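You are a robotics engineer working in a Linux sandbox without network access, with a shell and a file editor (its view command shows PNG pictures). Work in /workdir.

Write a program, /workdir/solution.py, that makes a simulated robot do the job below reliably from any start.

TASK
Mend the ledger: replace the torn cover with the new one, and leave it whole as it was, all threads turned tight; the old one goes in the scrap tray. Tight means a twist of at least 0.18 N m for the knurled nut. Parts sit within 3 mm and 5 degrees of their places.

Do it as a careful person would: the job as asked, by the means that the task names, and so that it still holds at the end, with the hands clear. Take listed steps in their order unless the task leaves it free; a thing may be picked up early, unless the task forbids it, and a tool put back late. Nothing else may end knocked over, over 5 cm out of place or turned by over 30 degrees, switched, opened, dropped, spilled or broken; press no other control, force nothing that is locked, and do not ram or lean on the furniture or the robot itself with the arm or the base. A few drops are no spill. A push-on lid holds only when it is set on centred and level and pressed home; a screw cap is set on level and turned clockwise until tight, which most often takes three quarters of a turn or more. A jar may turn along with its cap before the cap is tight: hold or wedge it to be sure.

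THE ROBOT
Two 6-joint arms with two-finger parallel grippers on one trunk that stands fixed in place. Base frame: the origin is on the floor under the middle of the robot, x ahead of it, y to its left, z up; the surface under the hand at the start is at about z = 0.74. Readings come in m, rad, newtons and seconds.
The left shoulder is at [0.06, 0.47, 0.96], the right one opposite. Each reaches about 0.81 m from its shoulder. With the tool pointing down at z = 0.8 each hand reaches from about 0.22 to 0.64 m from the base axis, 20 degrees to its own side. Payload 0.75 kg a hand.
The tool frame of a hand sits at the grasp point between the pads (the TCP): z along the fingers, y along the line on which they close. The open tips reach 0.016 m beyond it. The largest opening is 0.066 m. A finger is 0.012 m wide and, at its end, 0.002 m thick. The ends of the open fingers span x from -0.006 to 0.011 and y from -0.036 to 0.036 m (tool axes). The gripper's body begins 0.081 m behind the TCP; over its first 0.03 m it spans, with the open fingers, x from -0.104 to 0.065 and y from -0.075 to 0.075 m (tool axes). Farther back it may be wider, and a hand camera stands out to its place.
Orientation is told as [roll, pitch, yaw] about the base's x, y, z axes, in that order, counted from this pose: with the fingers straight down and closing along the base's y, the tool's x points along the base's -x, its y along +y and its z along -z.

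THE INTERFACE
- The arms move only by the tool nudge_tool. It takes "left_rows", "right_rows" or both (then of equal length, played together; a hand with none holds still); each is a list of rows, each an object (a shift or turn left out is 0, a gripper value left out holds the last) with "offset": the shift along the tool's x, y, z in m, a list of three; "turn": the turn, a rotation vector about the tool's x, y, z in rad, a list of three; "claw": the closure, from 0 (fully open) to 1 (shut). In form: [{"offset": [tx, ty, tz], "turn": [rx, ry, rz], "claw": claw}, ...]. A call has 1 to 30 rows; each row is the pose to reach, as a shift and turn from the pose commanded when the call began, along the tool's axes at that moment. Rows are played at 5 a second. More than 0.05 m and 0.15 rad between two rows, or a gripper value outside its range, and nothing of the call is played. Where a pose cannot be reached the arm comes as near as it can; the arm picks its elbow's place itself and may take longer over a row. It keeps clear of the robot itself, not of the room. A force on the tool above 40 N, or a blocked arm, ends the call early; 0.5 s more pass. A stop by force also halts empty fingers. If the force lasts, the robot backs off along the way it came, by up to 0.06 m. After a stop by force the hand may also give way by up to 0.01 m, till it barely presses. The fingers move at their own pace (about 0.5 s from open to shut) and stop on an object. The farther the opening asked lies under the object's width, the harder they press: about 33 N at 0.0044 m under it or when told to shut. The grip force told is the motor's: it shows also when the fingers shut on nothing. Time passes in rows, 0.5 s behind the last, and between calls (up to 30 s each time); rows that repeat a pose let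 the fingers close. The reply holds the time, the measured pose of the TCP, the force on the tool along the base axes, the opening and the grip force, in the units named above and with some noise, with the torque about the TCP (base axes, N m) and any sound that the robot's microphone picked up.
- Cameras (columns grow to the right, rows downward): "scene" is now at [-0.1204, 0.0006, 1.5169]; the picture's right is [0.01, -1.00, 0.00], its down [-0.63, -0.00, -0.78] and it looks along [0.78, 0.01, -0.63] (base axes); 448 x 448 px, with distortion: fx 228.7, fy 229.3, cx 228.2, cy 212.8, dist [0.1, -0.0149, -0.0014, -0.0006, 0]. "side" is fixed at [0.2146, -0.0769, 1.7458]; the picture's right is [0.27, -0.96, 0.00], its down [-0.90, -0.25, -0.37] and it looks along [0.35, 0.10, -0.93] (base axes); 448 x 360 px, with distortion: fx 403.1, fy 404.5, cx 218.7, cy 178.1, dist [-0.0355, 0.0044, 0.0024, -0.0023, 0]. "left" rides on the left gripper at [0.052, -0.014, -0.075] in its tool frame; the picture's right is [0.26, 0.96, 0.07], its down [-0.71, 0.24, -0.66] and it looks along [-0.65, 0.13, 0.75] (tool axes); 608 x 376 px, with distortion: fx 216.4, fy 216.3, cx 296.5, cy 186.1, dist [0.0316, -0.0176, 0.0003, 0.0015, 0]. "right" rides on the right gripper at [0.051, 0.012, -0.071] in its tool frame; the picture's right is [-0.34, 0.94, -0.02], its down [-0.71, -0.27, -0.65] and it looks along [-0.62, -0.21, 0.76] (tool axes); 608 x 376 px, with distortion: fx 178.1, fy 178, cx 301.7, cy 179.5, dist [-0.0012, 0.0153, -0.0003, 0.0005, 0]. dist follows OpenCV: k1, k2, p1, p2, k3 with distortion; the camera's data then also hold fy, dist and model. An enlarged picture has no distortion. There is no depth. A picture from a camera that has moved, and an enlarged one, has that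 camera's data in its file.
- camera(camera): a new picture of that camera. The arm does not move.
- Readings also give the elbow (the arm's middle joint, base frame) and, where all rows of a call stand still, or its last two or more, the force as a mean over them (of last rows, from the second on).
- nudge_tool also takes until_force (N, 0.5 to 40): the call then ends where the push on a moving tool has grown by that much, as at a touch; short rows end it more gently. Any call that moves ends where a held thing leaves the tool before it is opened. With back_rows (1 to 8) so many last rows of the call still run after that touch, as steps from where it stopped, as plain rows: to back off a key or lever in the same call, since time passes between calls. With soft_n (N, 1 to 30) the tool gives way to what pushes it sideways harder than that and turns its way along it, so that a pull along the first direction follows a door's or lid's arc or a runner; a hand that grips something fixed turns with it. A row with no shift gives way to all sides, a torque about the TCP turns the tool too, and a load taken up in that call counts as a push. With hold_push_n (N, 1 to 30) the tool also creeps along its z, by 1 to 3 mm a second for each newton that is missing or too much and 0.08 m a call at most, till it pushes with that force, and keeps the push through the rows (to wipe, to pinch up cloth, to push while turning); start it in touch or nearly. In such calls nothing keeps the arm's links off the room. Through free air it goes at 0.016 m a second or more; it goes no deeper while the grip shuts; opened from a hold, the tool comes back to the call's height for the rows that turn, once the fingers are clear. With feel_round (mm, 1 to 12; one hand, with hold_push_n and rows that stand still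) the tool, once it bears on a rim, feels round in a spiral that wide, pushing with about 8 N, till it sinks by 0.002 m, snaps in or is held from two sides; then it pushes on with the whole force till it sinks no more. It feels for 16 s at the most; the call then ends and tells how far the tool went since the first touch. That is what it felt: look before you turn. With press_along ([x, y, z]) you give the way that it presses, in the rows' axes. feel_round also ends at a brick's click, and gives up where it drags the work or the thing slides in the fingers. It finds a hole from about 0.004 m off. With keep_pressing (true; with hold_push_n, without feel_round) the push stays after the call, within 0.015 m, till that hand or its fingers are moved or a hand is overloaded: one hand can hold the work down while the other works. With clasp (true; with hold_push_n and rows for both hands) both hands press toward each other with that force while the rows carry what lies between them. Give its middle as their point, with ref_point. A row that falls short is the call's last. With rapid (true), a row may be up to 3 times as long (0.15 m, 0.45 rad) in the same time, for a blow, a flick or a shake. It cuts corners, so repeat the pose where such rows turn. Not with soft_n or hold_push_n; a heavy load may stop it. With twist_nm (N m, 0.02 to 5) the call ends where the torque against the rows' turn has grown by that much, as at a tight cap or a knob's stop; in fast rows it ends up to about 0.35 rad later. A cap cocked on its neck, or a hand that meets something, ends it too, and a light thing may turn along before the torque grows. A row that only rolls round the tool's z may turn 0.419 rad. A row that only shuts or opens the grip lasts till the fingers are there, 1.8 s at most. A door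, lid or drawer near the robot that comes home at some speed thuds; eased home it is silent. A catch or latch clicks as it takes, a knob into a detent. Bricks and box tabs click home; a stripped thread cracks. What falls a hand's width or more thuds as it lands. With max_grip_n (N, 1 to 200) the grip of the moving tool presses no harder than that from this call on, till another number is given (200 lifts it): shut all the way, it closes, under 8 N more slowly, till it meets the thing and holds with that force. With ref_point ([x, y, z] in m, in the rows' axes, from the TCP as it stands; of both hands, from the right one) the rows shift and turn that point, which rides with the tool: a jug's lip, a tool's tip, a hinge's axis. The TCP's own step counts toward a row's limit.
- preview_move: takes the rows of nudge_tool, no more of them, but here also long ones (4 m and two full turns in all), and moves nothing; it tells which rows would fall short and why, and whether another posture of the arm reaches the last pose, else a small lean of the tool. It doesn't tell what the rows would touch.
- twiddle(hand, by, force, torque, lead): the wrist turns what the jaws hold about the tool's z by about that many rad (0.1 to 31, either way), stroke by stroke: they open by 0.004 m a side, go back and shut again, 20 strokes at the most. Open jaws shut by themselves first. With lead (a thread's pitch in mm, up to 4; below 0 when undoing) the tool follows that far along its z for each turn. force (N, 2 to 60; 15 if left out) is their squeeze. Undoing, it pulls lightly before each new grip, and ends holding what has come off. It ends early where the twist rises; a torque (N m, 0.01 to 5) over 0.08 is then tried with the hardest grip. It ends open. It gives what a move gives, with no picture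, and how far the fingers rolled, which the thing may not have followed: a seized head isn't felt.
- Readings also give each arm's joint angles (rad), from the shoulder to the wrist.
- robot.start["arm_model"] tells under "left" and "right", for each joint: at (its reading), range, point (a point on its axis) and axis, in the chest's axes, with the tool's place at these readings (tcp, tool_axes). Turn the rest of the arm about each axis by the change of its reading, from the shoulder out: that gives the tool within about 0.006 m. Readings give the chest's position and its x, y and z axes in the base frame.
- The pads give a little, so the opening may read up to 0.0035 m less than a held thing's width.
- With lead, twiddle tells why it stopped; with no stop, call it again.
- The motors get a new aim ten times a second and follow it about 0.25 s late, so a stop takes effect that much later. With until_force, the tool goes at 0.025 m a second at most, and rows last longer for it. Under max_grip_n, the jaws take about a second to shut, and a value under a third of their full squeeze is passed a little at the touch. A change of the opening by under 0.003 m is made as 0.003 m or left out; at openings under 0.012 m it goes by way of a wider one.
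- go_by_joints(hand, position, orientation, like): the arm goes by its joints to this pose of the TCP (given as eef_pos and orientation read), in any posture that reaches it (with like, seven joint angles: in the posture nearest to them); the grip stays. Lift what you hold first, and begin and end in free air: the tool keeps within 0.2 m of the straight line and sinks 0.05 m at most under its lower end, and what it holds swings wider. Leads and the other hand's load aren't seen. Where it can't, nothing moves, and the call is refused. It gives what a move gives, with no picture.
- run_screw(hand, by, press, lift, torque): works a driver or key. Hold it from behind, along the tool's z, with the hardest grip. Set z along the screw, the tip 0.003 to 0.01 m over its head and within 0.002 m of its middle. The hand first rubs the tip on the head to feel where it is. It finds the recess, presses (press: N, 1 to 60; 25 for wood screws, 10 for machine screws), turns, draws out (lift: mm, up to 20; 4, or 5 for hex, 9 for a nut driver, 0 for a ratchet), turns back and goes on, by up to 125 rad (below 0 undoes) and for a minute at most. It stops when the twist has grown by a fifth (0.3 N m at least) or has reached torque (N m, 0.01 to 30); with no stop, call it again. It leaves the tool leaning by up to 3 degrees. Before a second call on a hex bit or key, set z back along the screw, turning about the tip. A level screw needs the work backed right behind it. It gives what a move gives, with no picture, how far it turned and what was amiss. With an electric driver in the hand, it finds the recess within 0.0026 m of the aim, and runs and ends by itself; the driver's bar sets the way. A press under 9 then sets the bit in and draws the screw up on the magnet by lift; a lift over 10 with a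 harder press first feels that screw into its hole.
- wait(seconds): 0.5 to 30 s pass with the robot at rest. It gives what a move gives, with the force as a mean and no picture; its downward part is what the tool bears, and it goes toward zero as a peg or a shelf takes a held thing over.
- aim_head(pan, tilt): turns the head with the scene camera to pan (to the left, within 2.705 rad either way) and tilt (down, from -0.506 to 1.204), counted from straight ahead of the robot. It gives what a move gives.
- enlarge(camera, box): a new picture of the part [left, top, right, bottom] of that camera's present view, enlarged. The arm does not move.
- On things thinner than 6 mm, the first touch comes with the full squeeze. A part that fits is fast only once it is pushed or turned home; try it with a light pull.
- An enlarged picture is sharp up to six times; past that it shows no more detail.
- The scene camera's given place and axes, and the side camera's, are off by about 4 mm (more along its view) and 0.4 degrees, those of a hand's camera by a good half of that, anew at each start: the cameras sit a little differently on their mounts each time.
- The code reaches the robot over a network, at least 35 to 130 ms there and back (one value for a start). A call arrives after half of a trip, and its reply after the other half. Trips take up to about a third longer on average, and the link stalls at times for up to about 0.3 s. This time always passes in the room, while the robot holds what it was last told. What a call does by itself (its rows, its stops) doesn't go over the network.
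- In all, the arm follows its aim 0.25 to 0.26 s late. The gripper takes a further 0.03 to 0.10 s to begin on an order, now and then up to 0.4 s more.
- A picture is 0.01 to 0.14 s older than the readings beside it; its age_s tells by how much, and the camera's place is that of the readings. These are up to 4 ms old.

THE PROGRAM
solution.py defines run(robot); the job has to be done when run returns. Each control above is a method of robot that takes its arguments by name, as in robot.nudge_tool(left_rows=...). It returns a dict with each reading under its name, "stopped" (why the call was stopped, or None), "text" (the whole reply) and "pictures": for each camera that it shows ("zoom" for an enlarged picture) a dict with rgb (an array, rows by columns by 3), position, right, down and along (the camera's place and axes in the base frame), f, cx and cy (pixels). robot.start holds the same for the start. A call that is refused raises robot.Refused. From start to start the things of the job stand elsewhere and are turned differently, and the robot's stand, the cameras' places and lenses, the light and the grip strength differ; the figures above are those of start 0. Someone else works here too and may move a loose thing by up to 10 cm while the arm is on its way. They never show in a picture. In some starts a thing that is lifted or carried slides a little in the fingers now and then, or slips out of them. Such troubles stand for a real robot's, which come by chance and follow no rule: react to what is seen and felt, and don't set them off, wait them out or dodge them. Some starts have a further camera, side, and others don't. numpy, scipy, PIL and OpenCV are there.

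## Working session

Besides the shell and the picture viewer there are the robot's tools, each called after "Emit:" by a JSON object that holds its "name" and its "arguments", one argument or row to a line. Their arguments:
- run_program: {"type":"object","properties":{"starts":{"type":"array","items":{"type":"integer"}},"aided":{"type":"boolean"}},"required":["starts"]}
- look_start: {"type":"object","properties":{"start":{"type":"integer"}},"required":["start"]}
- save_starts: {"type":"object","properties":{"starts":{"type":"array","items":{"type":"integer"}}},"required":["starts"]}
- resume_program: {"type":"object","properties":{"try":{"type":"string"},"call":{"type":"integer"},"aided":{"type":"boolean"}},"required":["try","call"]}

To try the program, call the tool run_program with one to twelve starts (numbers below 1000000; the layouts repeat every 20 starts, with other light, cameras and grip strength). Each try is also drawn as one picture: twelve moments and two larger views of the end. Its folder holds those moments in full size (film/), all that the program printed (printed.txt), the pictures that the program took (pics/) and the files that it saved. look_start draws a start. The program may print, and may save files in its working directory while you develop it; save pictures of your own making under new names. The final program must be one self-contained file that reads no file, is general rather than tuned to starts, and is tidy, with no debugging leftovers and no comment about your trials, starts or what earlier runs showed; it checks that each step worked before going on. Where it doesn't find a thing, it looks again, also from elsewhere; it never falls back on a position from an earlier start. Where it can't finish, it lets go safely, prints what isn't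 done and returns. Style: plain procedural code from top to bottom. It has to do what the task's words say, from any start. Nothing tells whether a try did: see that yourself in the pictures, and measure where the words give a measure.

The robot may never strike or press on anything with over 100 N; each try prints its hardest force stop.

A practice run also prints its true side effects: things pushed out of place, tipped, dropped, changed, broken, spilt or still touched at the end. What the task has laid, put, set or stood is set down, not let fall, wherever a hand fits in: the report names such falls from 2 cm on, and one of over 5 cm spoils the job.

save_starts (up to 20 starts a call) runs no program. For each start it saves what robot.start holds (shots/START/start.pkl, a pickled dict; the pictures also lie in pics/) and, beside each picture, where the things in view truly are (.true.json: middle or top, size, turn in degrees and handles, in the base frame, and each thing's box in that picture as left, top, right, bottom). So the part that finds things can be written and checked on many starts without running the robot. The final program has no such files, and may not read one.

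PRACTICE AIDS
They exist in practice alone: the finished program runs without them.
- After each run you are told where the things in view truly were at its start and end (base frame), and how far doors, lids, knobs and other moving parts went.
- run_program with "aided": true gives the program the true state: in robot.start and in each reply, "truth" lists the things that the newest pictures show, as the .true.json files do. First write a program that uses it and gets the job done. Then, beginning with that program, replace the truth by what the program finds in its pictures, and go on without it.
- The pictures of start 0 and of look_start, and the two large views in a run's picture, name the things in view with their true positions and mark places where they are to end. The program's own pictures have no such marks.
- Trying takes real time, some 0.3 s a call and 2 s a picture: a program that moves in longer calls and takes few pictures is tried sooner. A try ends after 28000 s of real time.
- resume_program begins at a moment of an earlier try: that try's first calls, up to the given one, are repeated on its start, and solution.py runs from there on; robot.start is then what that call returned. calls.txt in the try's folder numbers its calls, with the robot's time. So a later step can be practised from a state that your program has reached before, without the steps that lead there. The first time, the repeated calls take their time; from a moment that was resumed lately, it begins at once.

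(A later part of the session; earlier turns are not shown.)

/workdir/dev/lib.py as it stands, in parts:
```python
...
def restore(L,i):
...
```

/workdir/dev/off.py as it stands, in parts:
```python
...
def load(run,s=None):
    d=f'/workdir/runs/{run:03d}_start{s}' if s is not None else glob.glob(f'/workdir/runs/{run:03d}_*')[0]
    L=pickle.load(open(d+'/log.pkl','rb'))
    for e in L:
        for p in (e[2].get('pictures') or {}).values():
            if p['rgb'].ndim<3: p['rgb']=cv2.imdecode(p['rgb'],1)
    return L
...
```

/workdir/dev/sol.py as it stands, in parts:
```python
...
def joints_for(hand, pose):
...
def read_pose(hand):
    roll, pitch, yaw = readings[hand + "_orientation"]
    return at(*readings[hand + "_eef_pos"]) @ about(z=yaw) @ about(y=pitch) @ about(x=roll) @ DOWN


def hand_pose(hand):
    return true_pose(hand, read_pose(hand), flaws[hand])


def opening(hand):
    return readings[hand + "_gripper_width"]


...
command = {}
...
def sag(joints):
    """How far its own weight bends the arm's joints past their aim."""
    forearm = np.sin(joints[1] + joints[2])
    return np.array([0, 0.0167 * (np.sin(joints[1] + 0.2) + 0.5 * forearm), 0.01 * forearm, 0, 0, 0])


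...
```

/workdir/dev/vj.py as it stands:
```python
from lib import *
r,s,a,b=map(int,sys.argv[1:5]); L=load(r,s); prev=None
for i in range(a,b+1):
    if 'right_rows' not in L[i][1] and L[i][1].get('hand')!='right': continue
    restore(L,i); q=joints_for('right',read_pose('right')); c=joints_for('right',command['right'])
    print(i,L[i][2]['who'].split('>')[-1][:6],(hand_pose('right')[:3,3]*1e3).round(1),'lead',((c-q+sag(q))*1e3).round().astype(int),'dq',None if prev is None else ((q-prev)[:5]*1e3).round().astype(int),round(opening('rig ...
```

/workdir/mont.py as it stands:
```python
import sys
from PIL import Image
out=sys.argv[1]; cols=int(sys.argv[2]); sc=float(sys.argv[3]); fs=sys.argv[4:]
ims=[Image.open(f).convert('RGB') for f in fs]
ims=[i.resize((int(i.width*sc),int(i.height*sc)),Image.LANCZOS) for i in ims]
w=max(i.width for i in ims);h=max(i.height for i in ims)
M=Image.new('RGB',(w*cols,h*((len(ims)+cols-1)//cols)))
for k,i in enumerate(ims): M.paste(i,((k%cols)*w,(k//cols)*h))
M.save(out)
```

```bash
cd /workdir/dev; python vj.py 24 5 366 399; python - <<'E'
from lib import *
L=load(24,5)
for i in (378,379,380,383,384):
    print(i,L[i][0],{k:v for k,v in L[i][1].items() if 'rows' not in k}); print(L[i][2]['text'][:900]); print()
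E
```

```text
366 glide [ 370.1 -165.9  856.8] lead [  0 -13  -7   1   3   2] dq None 44.2
367 travel [ 367.1 -169.5  859.4] lead [  3 -14  -4  -2   2   2] dq [-1 -5 -1 -1 27] 44.2
368 glide [ 368.5 -168.4  840.7] lead [  5   9  13  -1 -12   1] dq [  2  31  18  -6 -58] 44.2
371 glide [ 369.2 -165.8  814.1] lead [ 1 13  8 -4 -6  1] dq [  0  52  12   8 -69] 44.2
372 creep [ 369.8 -167.   809.9] lead [ 0 10 -1  1 -6 -3] dq [ 0  9  1 -8 -6] 44.2
373 creep [ 369.2 -166.   809.8] lead [  0 -14  -1   3  -3   7] dq [ 0  0  1  8 -3] 44.2
374 creep [ 370.8 -165.2  811.6] lead [  0 -11   1   2  -2  -3] dq [ 0 -4 -1 -4 -4] 44.2
375 creep [ 370.1 -164.6  811.2] lead [ 0 13 -1  3  7 -3] dq [ 0  1  1  5 -1] 44.2
376 roll [ 366.2 -168.6  811.4] lead [ 0  3  2 -1  1 -9] dq [ 0  1 -2 -1 31] 44.2
379 roll [ 366.1 -168.4  811.3] lead [ 0 18  8  0  0  0] dq [-1  0  0  4 -1] 27.3
380 roll [ 371.2 -163.   816. ] lead [ 0  7  5 -6 -3 27] dq [  0  -8  -5   2 -22] 43.9
383 creep [ 370.7 -162.7  816.3] lead [ 0 25  2  1  1  5] dq [0 0 0 3 2] 43.9
384 creep [ 371.7 -162.9  816.2] lead [ 0 25  1 -1  4 15] dq [ 0  1 -1 -6 -1] 43.9
385 creep [ 370.1 -162.2  816.3] lead [ 0 25  2 -2  1 16] dq [ 0  1 -2 10  6] 43.9
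386 creep [ 371.5 -163.1  816.6] lead [ 0 25  5 -2 -3 16] dq [  0   2  -4 -10   5] 43.9
387 roll [ 374.3 -165.7  817.3] lead [ 4 26  1  3  2 20] dq [ -4  -1  -1 -12   1] 26.5
388 roll [ 374.4 -165.9  817. ] lead [ 0  0  0 -1  1 21] dq [ 0  1  0 -1  0] 26.5
389 set_op [ 374.5 -165.8  817.3] lead [0 1 0 1 0 1] dq [ 0 -1  0 -1  0] 43.7
390 roll [ 368.  -166.3  817.5] lead [ 0 28  2 -3  2  4] dq [ 0  1 -2 26 29] 43.7
393 creep [ 368.  -167.7  817.1] lead [ 0 28  0 -1  5  7] dq [ 0  1  0 -5  4] 43.7
394 creep [ 366.9 -166.5  817.4] lead [ 0 29  0  0  3 10] dq [ 0 -1  0  9  1] 43.7
395 creep [ 368.  -167.7  817.2] lead [ 0 29  0 -1  3 12] dq [ 0  0  0 -9  0] 43.7
396 creep [ 366.9 -166.4  817.3] lead [-1 28  1  1  3  9] dq [ 1  0 -1  8  1] 43.7
397 roll [ 375.7 -163.6  822.6] lead [ 5 28  4  1  0 22] dq [ -5 -10  -4 -10 -28] 0.0
398 roll [ 373.  -168.1  822.2] lead [ 7 33 12  2 -6 27] dq [-2  5 -8 -4 36] 0.0
399 roll [ 372.8 -167.6  822.1] lead [   7   33   11   -2   -3 -173] dq [ 0 -1  1  4 -2] 0.0
378 enlarge {'camera': 'right', 'box': [254, 114, 404, 206]}
4.07 times; it has an f, cx and cy of its own

379 nudge_tool {'rapid': False, 'twist_nm': 0.07, 'max_grip_n': 14}
t: 567.3
left_eef_pos: [0.2835, 0.5263, 1.032]
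left_orientation: [0.056, -0.018, 0.174]
left_ft_force: [1.3, 0.2, 0.8]
left_moment: [0.04, 0.09, 0.04]
left_gripper_width: 0.0406
left_grasp_force: 0.1
left_joint angles: [-0.197, -0.435, 0.0, 2.091, -0.056, 1.468, -0.019]
left_elbow: [-0.0111, 0.4561, 1.257]
right_eef_pos: [0.3715, -0.1697, 0.8072]
right_orientation: [0.061, -0.075, -2.674]
right_ft_force: [0.3, 1.1, 0.3]
right_moment: [0.01, 0.02, -0.19]
right_gripper_width: 0.0273
right_grasp_force: 11.3
right_joint angles: [0.784, 0.555, 0.0, 1.649, -0.042, 1.026, -2.805]
right_elbow: [0.2078, -0.323, 1.1841]
right joints allow a turn about the tool's z of: [5.76, -0.175]
chest position: [-0.0002, -0.0001, 0.96]
chest axes: [[1.0, 0.0, 0.0], [0.0, 1.0, 0.0], [0.0, 0.0, 1.0]]
head pan, tilt: [0.002, 0.901]
stopped in row 7 (right hand): the torque grew by the amount asked; the commanded 

380 nudge_tool {'rapid': True, 'max_grip_n': 200}
t: 570.3
left_eef_pos: [0.2836, 0.5263, 1.032]
left_orientation: [0.056, -0.018, 0.174]
left_ft_force: [1.6, -0.6, 1.0]
left_moment: [0.04, 0.11, 0.05]
left_gripper_width: 0.0406
left_grasp_force: 0.1
left_joint angles: [-0.197, -0.435, 0.0, 2.091, -0.056, 1.468, -0.019]
left_elbow: [-0.0111, 0.4561, 1.257]
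right_eef_pos: [0.3764, -0.1642, 0.8114]
right_orientation: [-0.012, 0.063, 1.124]
right_ft_force: [0.1, 0.0, -2.7]
right_moment: [0.09, 0.04, 0.05]
right_gripper_width: 0.0439
right_grasp_force: 0.1
right_joint angles: [0.784, 0.548, 0.0, 1.644, -0.038, 1.005, -0.319]
right_elbow: [0.2069, -0.324, 1.185]
right joints allow a turn about the tool's z of: [3.316, -2.618]
chest position: [-0.0002, -0.0001, 0.96]
chest axes: [[1.0, 0.0, 0.0], [0.0, 1.0, 0.0], [0.0, 0.0, 1.0]]
head pan, tilt: [0.002, 0.901]

383 nudge_tool {}
t: 572.9
left_eef_pos: [0.2836, 0.5263, 1.032]
left_orientation: [0.056, -0.018, 0.174]
left_ft_force: [1.2, 0.2, 1.7]
left_moment: [0.06, 0.12, 0.01]
left_gripper_width: 0.0406
left_grasp_force: 0.0
left_joint angles: [-0.197, -0.435, 0.0, 2.091, -0.056, 1.468, -0.019]
left_elbow: [-0.0111, 0.4561, 1.257]
right_eef_pos: [0.3759, -0.1639, 0.8117]
right_orientation: [-0.009, 0.063, 1.126]
right_ft_force: [-5.5, -5.7, 1.2]
right_moment: [0.08, -0.06, -0.16]
right_gripper_width: 0.0439
right_grasp_force: 0.1
right_joint angles: [0.784, 0.546, 0.0, 1.644, -0.037, 1.007, -0.325]
right_elbow: [0.2069, -0.324, 1.185]
right joints allow a turn about the tool's z of: [3.316, -2.618]
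chest position: [-0.0002, -0.0001, 0.96]
chest axes: [[1.0, 0.0, 0.0], [0.0, 1.0, 0.0], [0.0, 0.0, 1.0]]
head pan, tilt: [0.002, 0.901]

384 nudge_tool {}
t: 574.2
left_eef_pos: [0.2836, 0.5263, 1.032]
left_orientation: [0.056, -0.018, 0.174]
left_ft_force: [1.0, -0.2, 0.5]
left_moment: [0.06, 0.11, 0.0]
left_gripper_width: 0.0406
left_grasp_force: 0.0
left_joint angles: [-0.197, -0.435, 0.0, 2.091, -0.056, 1.468, -0.019]
left_elbow: [-0.0111, 0.4561, 1.257]
right_eef_pos: [0.3769, -0.164, 0.8116]
right_orientation: [-0.014, 0.063, 1.129]
right_ft_force: [-2.8, -2.1, 1.2]
right_moment: [-0.02, -0.02, 0.18]
right_gripper_width: 0.0439
right_grasp_force: 0.1
right_joint angles: [0.784, 0.548, 0.0, 1.641, -0.042, 1.009, -0.325]
right_elbow: [0.2069, -0.324, 1.185]
right joints allow a turn about the tool's z of: [3.316, -2.618]
chest position: [-0.0002, -0.0001, 0.96]
chest axes: [[1.0, 0.0, 0.0], [0.0, 1.0, 0.0], [0.0, 0.0, 1.0]]
head pan, tilt: [0.002, 0.901]
```

```bash
cd /workdir; ls runs/024_start5 runs/024_start5/film; ls runs/024_start5/fits | tail -8; cd dev; python v.py 24 5 360 399 zzz; tail -22 /workdir/runs/024_start5/dbg.txt | cut -c1-150; cd ..; python mont.py pics/a.png 3 2 $(ls runs/024_start5/fits/* | tail -6)
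```

```text
runs/024_start5:
calls.txt
dbg.txt
film
film.png
fits
log.pkl
pics
printed.txt
solution.py

runs/024_start5/film:
00_0s.png
01_32s.png
02_50s.png
03_82s.png
04_110s.png
05_154s.png
06_184s.png
07_261s.png
08_326s.png
09_458s.png
10_538s.png
11_615s.png
0342_nut0.jpg
0348_tip0.jpg
0355_nut0.jpg
0357_tip0.jpg
0370_nut0.jpg
0378_nut0.jpg
0382_nut0.jpg
0392_nut0.jpg
    360 TRUE back [ 435 -100  761  -92    0] new  [ 435 -100  772  -92    0] knur [ 368 -164  800    0    0] knur [ 550 -434  739    0    0] torn [463 213 744 108   0] scra [462 220 736 -72   0]
    362 TRUE knur [ 369 -162  795    0    0]
306 t467 STEP fit_new_cover
311 t473   fit post0 0.78/0.73 9 d [3.4 7.3 0.4] [-0.  0. -0.] -> [ 367.4 -167.2  786.3] 0.4 0.1
315 t476   fit post1 0.70/0.56 9 d [5.2 5.5 0.3] [-0.  0. -0.] -> [ 495.6 -172.2  786.3] 0.4 0.1
320 t482   fit new 0.60/0.46 75 d [-0.1  0.1 -0.9] [-0.1  0.1  0.1] -> [ 494.3 -367.2  738.5] 0.7 0.1
325 t492   fit new 0.97/0.92 69 d [ 0.4  0.1 -6.2] [-1.3  1.6 -0.3] -> [ 392.2 -131.1  807.5] -2.7 2.6
327 t494   fit post0 0.76/0.61 10 d [ 0.3 -0.3 -0.3] [-0.  0. -0.] -> [ 367.8 -167.4  785.6] 0.4 0.1
336 t509 STEP put_nut_on 0
342 t516   fit nut0 0.84/0.84 13 d [ 0.1 -0.9 -1.1] [0. 0. 0.] -> [ 457.2 -434.4  735.7] 156.5 0.0
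348 t528   fit tip0 0.90/0.94 4 d [-0.3  0.5  0. ] [ 0.  0. -0.] -> [ 367.3 -167.9  785.4] -2.3 0.0
355 t535   fit nut0 0.95/0.88 8 d [ 1.1  1.3 -1.1] [0. 0. 0.] -> [ 367.9 -168.7  832.3] 2.3 0.4
357 t536   fit tip0 0.90/0.94 4 d [-0.  0. -0.] [ 0.  0. -0.] -> [ 367.3 -167.9  785.3] -2.3 0.0
370 t555   fit nut0 0.77/0.70 12 d [ 0.2 -0.1 -0.9] [-0.  0.  0.] -> [ 368.3 -167.2  790.5] 2.0 0.9
375 t560 STEP spin_down nut0
378 t564   fit nut0 0.88/0.84 16 d [-1.  -0.1 -1.2] [-0.  0.  0.] -> [ 367.  -167.5  790.1] 2.0 0.9
379 t564 STOP row 7 (right hand): the torque grew by the amount asked.
379 t567 STEP tighten nut0
382 t571   fit nut0 0.83/0.65 14 d [ 0.4  0.5 -0.4] [0. 0. 0.] -> [ 368.1 -166.8  790.1] 0.0 0.0
389 t587 STEP spin_down nut0
392 t591   fit nut0 0.88/0.81 16 d [-0.3 -1.1 -0.6] [0. 0. 0.] -> [ 367.7 -168.1  789.9] 0.0 0.0
399 t615 TROUBLE the fingers don't have the first nut put_nut_on>spin_down>check_grip
399 t615 EXC Trouble("the fingers don't have the first nut") [('put_nut_on', 'spin_down(robot, name)'), ('g', 'return f(robot,*a,**k)'), ('spin_down',
399 t615 END real 532 cpu 42
```

View /workdir/pics/a.png

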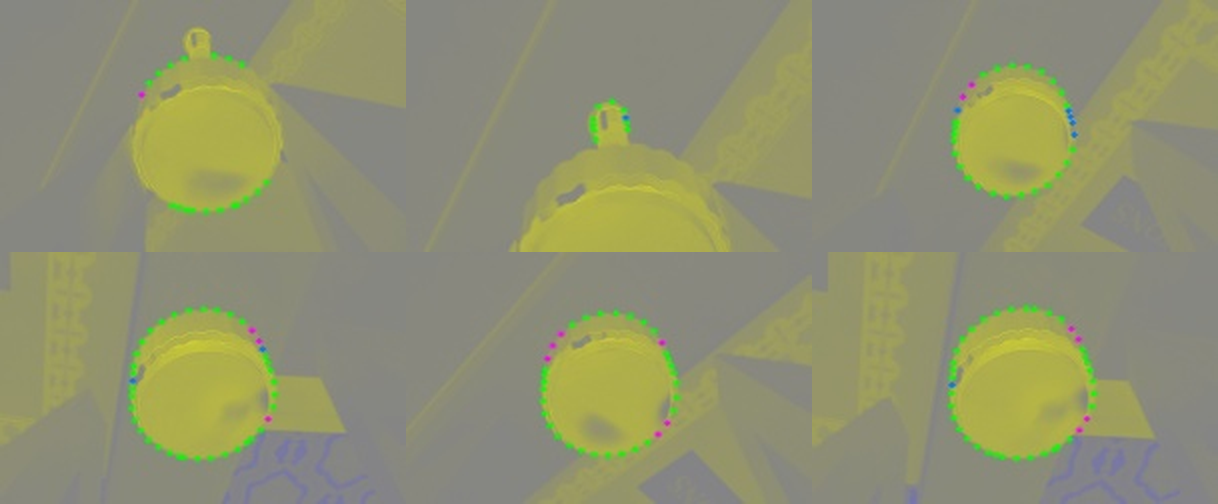

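View /workdir/runs/024_start5/film/11_615s.png

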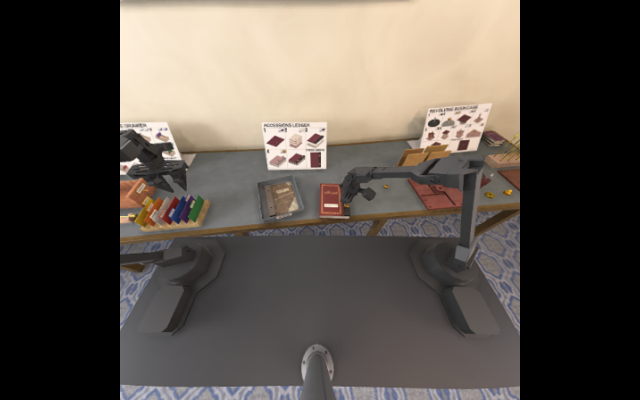

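```bash
cd /workdir/dev; cat > t8.py <<'E'
from lib import *
for r,s in((21,7),(22,7)):
    L=load(r,s)
    for i,e in enumerate(L):
        if e[2].get('stopped') and 'torque' in e[2]['stopped']:
            print('--',r,i,e[2]['stopped'][:30])
            prev=None
            for k in range(i,min(i+5,len(L))):
                if 'right_rows' not in L[k][1]: break
                restore(L,k); q=joints_for('right',read_pose('right')); c=joints_for('right',command['right'])
                print(k,L[k][2].get('who','').split('>')[-1][:6],(hand_pose('right')[:3,3]*1e3).round(1),'lead',((c-q+sag(q))*1e3).round().astype(int),'dq',None if prev is None else ((q-prev)*1e3).round().astype(int),round(opening('right')*1e3,1),L[k][2]['right_moment'][2]); prev=q
E
python t8.py | tail -60
```

```text
-- 21 282 stopped in row 8 (right hand):
282  [ 370.6 -200.6  808.2] lead [ 0 16  7  0  0  0] dq None 26.2 -0.37
-- 21 368 stopped in row 11 (right hand)
368  [ 494.3 -174.8  803.8] lead [ 0 22  9  0  0  0] dq None 13.3 -0.11
-- 22 280 stopped in row 10 (right hand)
280  [ 371.4 -201.7  807.1] lead [ 0 17  7  0  0  0] dq None 26.9 -0.23
-- 22 368 stopped in row 10 (right hand)
368  [ 495.2 -176.   803.2] lead [ 0 22  9  0  0  0] dq None 25.8 -0.24
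-- 22 386 stopped in row 20 (right hand)
386  [ 500.8 -171.6  805. ] lead [ 0 22  9  0  0  0] dq None 26.2 -0.01
-- 22 391 stopped in row 5 (right hand):
391  [ 500.4 -171.7  805. ] lead [ 0 22  9  0  0  0] dq None 26.2 -0.21
```

```bash
cd /workdir/dev; sed -i "s/range(i,min(i+5,len(L)))/range(i,min(i+8,len(L)))/; s/if 'right_rows' not in L\[k\]\[1\]: break/if L[k][0]=='go_by_joints': break\n                if 'right_rows' not in L[k][1]: continue/" t8.py; python t8.py | tail -40
```

```text
-- 21 282 stopped in row 8 (right hand):
282  [ 370.6 -200.6  808.2] lead [ 0 16  7  0  0  0] dq None 26.2 -0.37
285  [ 370.7 -200.7  808.2] lead [ 0 16  7  0  0 36] dq [0 0 0 0 0 4] 25.8 0.39
287  [ 370.8 -200.4  808.2] lead [-1 16  7  3  1 33] dq [ 1  0  0 -3 -1 43] 26.2 0.5
289  [ 370.7 -200.2  808.2] lead [-3 16  8  6  0 29] dq [ 2  0 -1 -4  1 44] 26.2 0.52
-- 21 368 stopped in row 11 (right hand)
368  [ 494.3 -174.8  803.8] lead [ 0 22  9  0  0  0] dq None 13.3 -0.11
-- 22 280 stopped in row 10 (right hand)
280  [ 371.4 -201.7  807.1] lead [ 0 17  7  0  0  0] dq None 26.9 -0.23
282  [ 372.5 -201.   808.2] lead [ 0  0  5  0 -3  6] dq [ 0  0 -5  0  3 -6] 44.5 -0.16
283  [ 372.5 -201.   808.2] lead [ 1  0  5 -1 -3  1] dq [  0   0   0   1   0 -11] 44.5 -0.16
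284  [ 373.8 -200.4  809.8] lead [ 0  1  5  3 -4  0] dq [ 0 -1 -5 -3  4  0] 44.5 -0.17
285  [ 377.  -197.5  862.6] lead [-2  1 -7 -2 14  8] dq [  -1 -107  -36   -1  117   -7] 44.5 -0.05
-- 22 368 stopped in row 10 (right hand)
368  [ 495.2 -176.   803.2] lead [ 0 22  9  0  0  0] dq None 25.8 -0.24
370  [ 499.1 -173.6  807.5] lead [ 0  9 -1  1 17  0] dq [  0  -9   1  -1 -17   0] 44.5 -0.1
371  [ 498.4 -174.2  807.5] lead [ 0  8  0  2 11 14] dq [ 0  1 -1 -1  6 35] 44.5 0.13
372  [ 501.1 -172.5  810. ] lead [ 0  4  1  1 11  0] dq [  0  -4  -1  -1 -11   0] 44.5 -0.16
373  [ 506.  -170.2  867.5] lead [ 0  5 -5  0 15  9] dq [ -2 -85 -44  -2  95  -4] 44.5 0.07
-- 22 386 stopped in row 20 (right hand)
386  [ 500.8 -171.6  805. ] lead [ 0 22  9  0  0  0] dq None 26.2 -0.01
388  [ 500.3 -171.8  805. ] lead [ 0 22  9  0 -2 23] dq [ 0  0  0  0  2 57] 26.2 0.58
390  [ 500.4 -171.8  805.2] lead [ 0  0  1  0 -1  0] dq [ 0  0 -1  0  1  0] 26.2 -0.02
391  [ 500.4 -171.7  805. ] lead [ 0 22  9  0  0  0] dq [ 0 -1  3  1 -4 11] 26.2 -0.21
393  [ 499.8 -171.6  804.6] lead [-1 21  9  2 -2 31] dq [ 1  1  0 -2  2 49] 26.5 0.53
-- 22 391 stopped in row 5 (right hand):
391  [ 500.4 -171.7  805. ] lead [ 0 22  9  0  0  0] dq None 26.2 -0.21
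393  [ 499.8 -171.6  804.6] lead [-1 21  9  2 -2 31] dq [ 1  1  0 -2  2 49] 26.5 0.53
395  [ 499.7 -171.5  805. ] lead [ 0  1  0  0 -1  4] dq [ 0 -1  0  0  1 -4] 26.5 -0.07
396  [ 500.9 -171.5  807.8] lead [0 5 1 5 0 0] dq [ 0 -5 -1 -5  0  0] 44.5 -0.11
397  [ 504.5 -170.1  867.3] lead [-1  3  0  3  1  5] dq [ -1 -85 -51  -4 114  -3] 44.5 0.06
```

```bash
cd /workdir/runs; for k in 'ledger+' 'new' 'torn' 'tray' 'nut.' 'tip.' 'post.'; do echo -n "$k: "; cat 02[2-4]_*/dbg.txt | grep -E "fit ${k/+/\\+} " | awk '{print $5}' | grep / | sort | head -22 | tr '\n' ' '; echo; done; grep -h "fit ledger" 024_start2/dbg.txt 024_start0/dbg.txt | cut -c1-120
```

```text
ledger+: 0.20/0.16 0.58/0.51 0.61/0.39 0.62/0.58 0.64/0.61 0.68/0.54 0.68/0.64 0.68/0.66 0.68/0.67 0.69/0.53 0.70/0.46 0.70/0.51 0.71/0.61 0.73/0.57 0.74/0.62 0.74/0.63 0.77/0.67 0.78/0.69 0.78/0.74 0.78/0.75 0.78/0.77 0.79/0.66 
new: 0.56/0.51 0.60/0.46 0.64/0.53 0.67/0.58 0.68/0.57 0.68/0.58 0.68/0.59 0.71/0.60 0.71/0.62 0.74/0.66 0.78/0.62 0.79/0.61 0.80/0.61 0.81/0.77 0.82/0.73 0.82/0.74 0.82/0.74 0.83/0.75 0.84/0.74 0.84/0.74 0.84/0.76 0.84/0.76 
torn: 0.47/0.45 0.50/0.28 0.51/0.33 0.70/0.66 0.77/0.73 0.81/0.79 
tray: 0.40/0.21 0.48/0.33 0.54/0.50 0.54/0.50 0.54/0.50 0.55/0.50 0.60/0.47 0.61/0.47 0.74/0.59 0.74/0.60 0.74/0.60 0.76/0.70 0.93/0.92 0.93/0.92 0.93/0.94 0.94/0.92 0.94/0.93 0.94/0.93 0.94/0.95 0.95/0.94 0.95/0.94 0.95/0.95 
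nut.: 0.68/0.59 0.71/0.57 0.71/0.62 0.73/0.60 0.73/0.64 0.74/0.60 0.76/0.60 0.76/0.68 0.76/0.70 0.76/0.70 0.76/0.78 0.77/0.70 0.78/0.68 0.79/0.64 0.79/0.67 0.79/0.69 0.79/0.72 0.79/0.75 0.81/0.69 0.81/0.72 0.82/0.75 0.82/0.80 
tip.: 0.62/0.53 0.67/0.61 0.73/0.64 0.73/0.64 0.90/0.94 0.90/0.94 
post.: 0.70/0.56 0.76/0.61 0.78/0.73 
7 t5   fit ledger+ 0.84/0.80 284 d [-1.9  0.1  0.1] [-0.1  0.6 -0.4] -> [ 537.8 -308.8  740.4] 10.7 0.0
41 t41   fit ledger+ 0.84/0.78 282 d [-4.   3.4  4.6] [-0. -0. -0.] -> [ 533.3 -306.1  744.9] 10.8 0.2
88 t89   fit ledger+ 0.83/0.77 281 d [-2.6  1.3  2.6] [-0.1  0.1 -0.2] -> [ 538.6 -309.   739.2] 10.7 0.2
112 t130   fit ledger+ 0.90/0.88 287 d [-0.7 -0.1  0.5] [ 0.  -0.  -0.1] -> [ 528.1 -305.6  736.7] 7.6 0.0
158 t228   fit ledger+ 0.86/0.79 94 d [-0.9 -0.8 -0.3] [0.1 0.  0. ] -> [ 527.3 -306.5  735.7] 7.7 0.1
220 t348   fit ledger+ 0.58/0.51 89 d [ -7.7 -10.3   6.8] [-2.6 -0.  -1.6] -> [ 521.8 -316.8  742.8] 6.0 2.6
7 t5   fit ledger+ 0.74/0.63 359 d [-0.3 -0.4  0.4] [-0.4 -0.1 -0.1] -> [ 550.2 -179.7  741.4] 10.7 0.0
41 t40   fit ledger+ 0.78/0.74 359 d [-0.3  1.   1.8] [ 0. -0.  0.] -> [ 551.  -179.7  741.7] 10.9 1.7
88 t87   fit ledger+ 0.78/0.69 368 d [-2.4  0.   2.7] [-0.8  0.3 -0.3] -> [ 551.3 -180.6  739.1] 10.8 1.1
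112 t128   fit ledger+ 0.79/0.69 379 d [-0.6 -0.2  0.1] [0.2 0.1 0. ] -> [ 548.9 -179.3  735.7] 10.1 0.4
119 t139   fit ledger+ 0.68/0.66 95 d [ 0.5 -0.4  0.1] [0.1 0.1 0.1] -> [ 549.5 -179.6  735.8] 10.2 0.2
134 t160   fit ledger+ 0.79/0.66 276 d [-1.  -0.1  0.9] [0.1 0.2 0. ] -> [ 485.4 -191.9  736.1] -9.6 0.5
186 t262   fit ledger+ 0.80/0.77 84 d [ 2.4 -1.2  0.5] [-0.2  0.   0.9] -> [ 487.6 -193.5  736.2] -8.6 0.2
242 t375   fit ledger+ 0.78/0.77 63 d [-0.5 -5.5  1.2] [-0.5  0.  -0.6] -> [ 484.  -197.2  736.8] -10.2 0.5
256 t398   fit ledger+ 0.68/0.54 156 d [-0.5 -4.6 -0.1] [-0.1  0.  -0.6] -> [ 484.2 -196.4  735.5] -10.1 0.1
```

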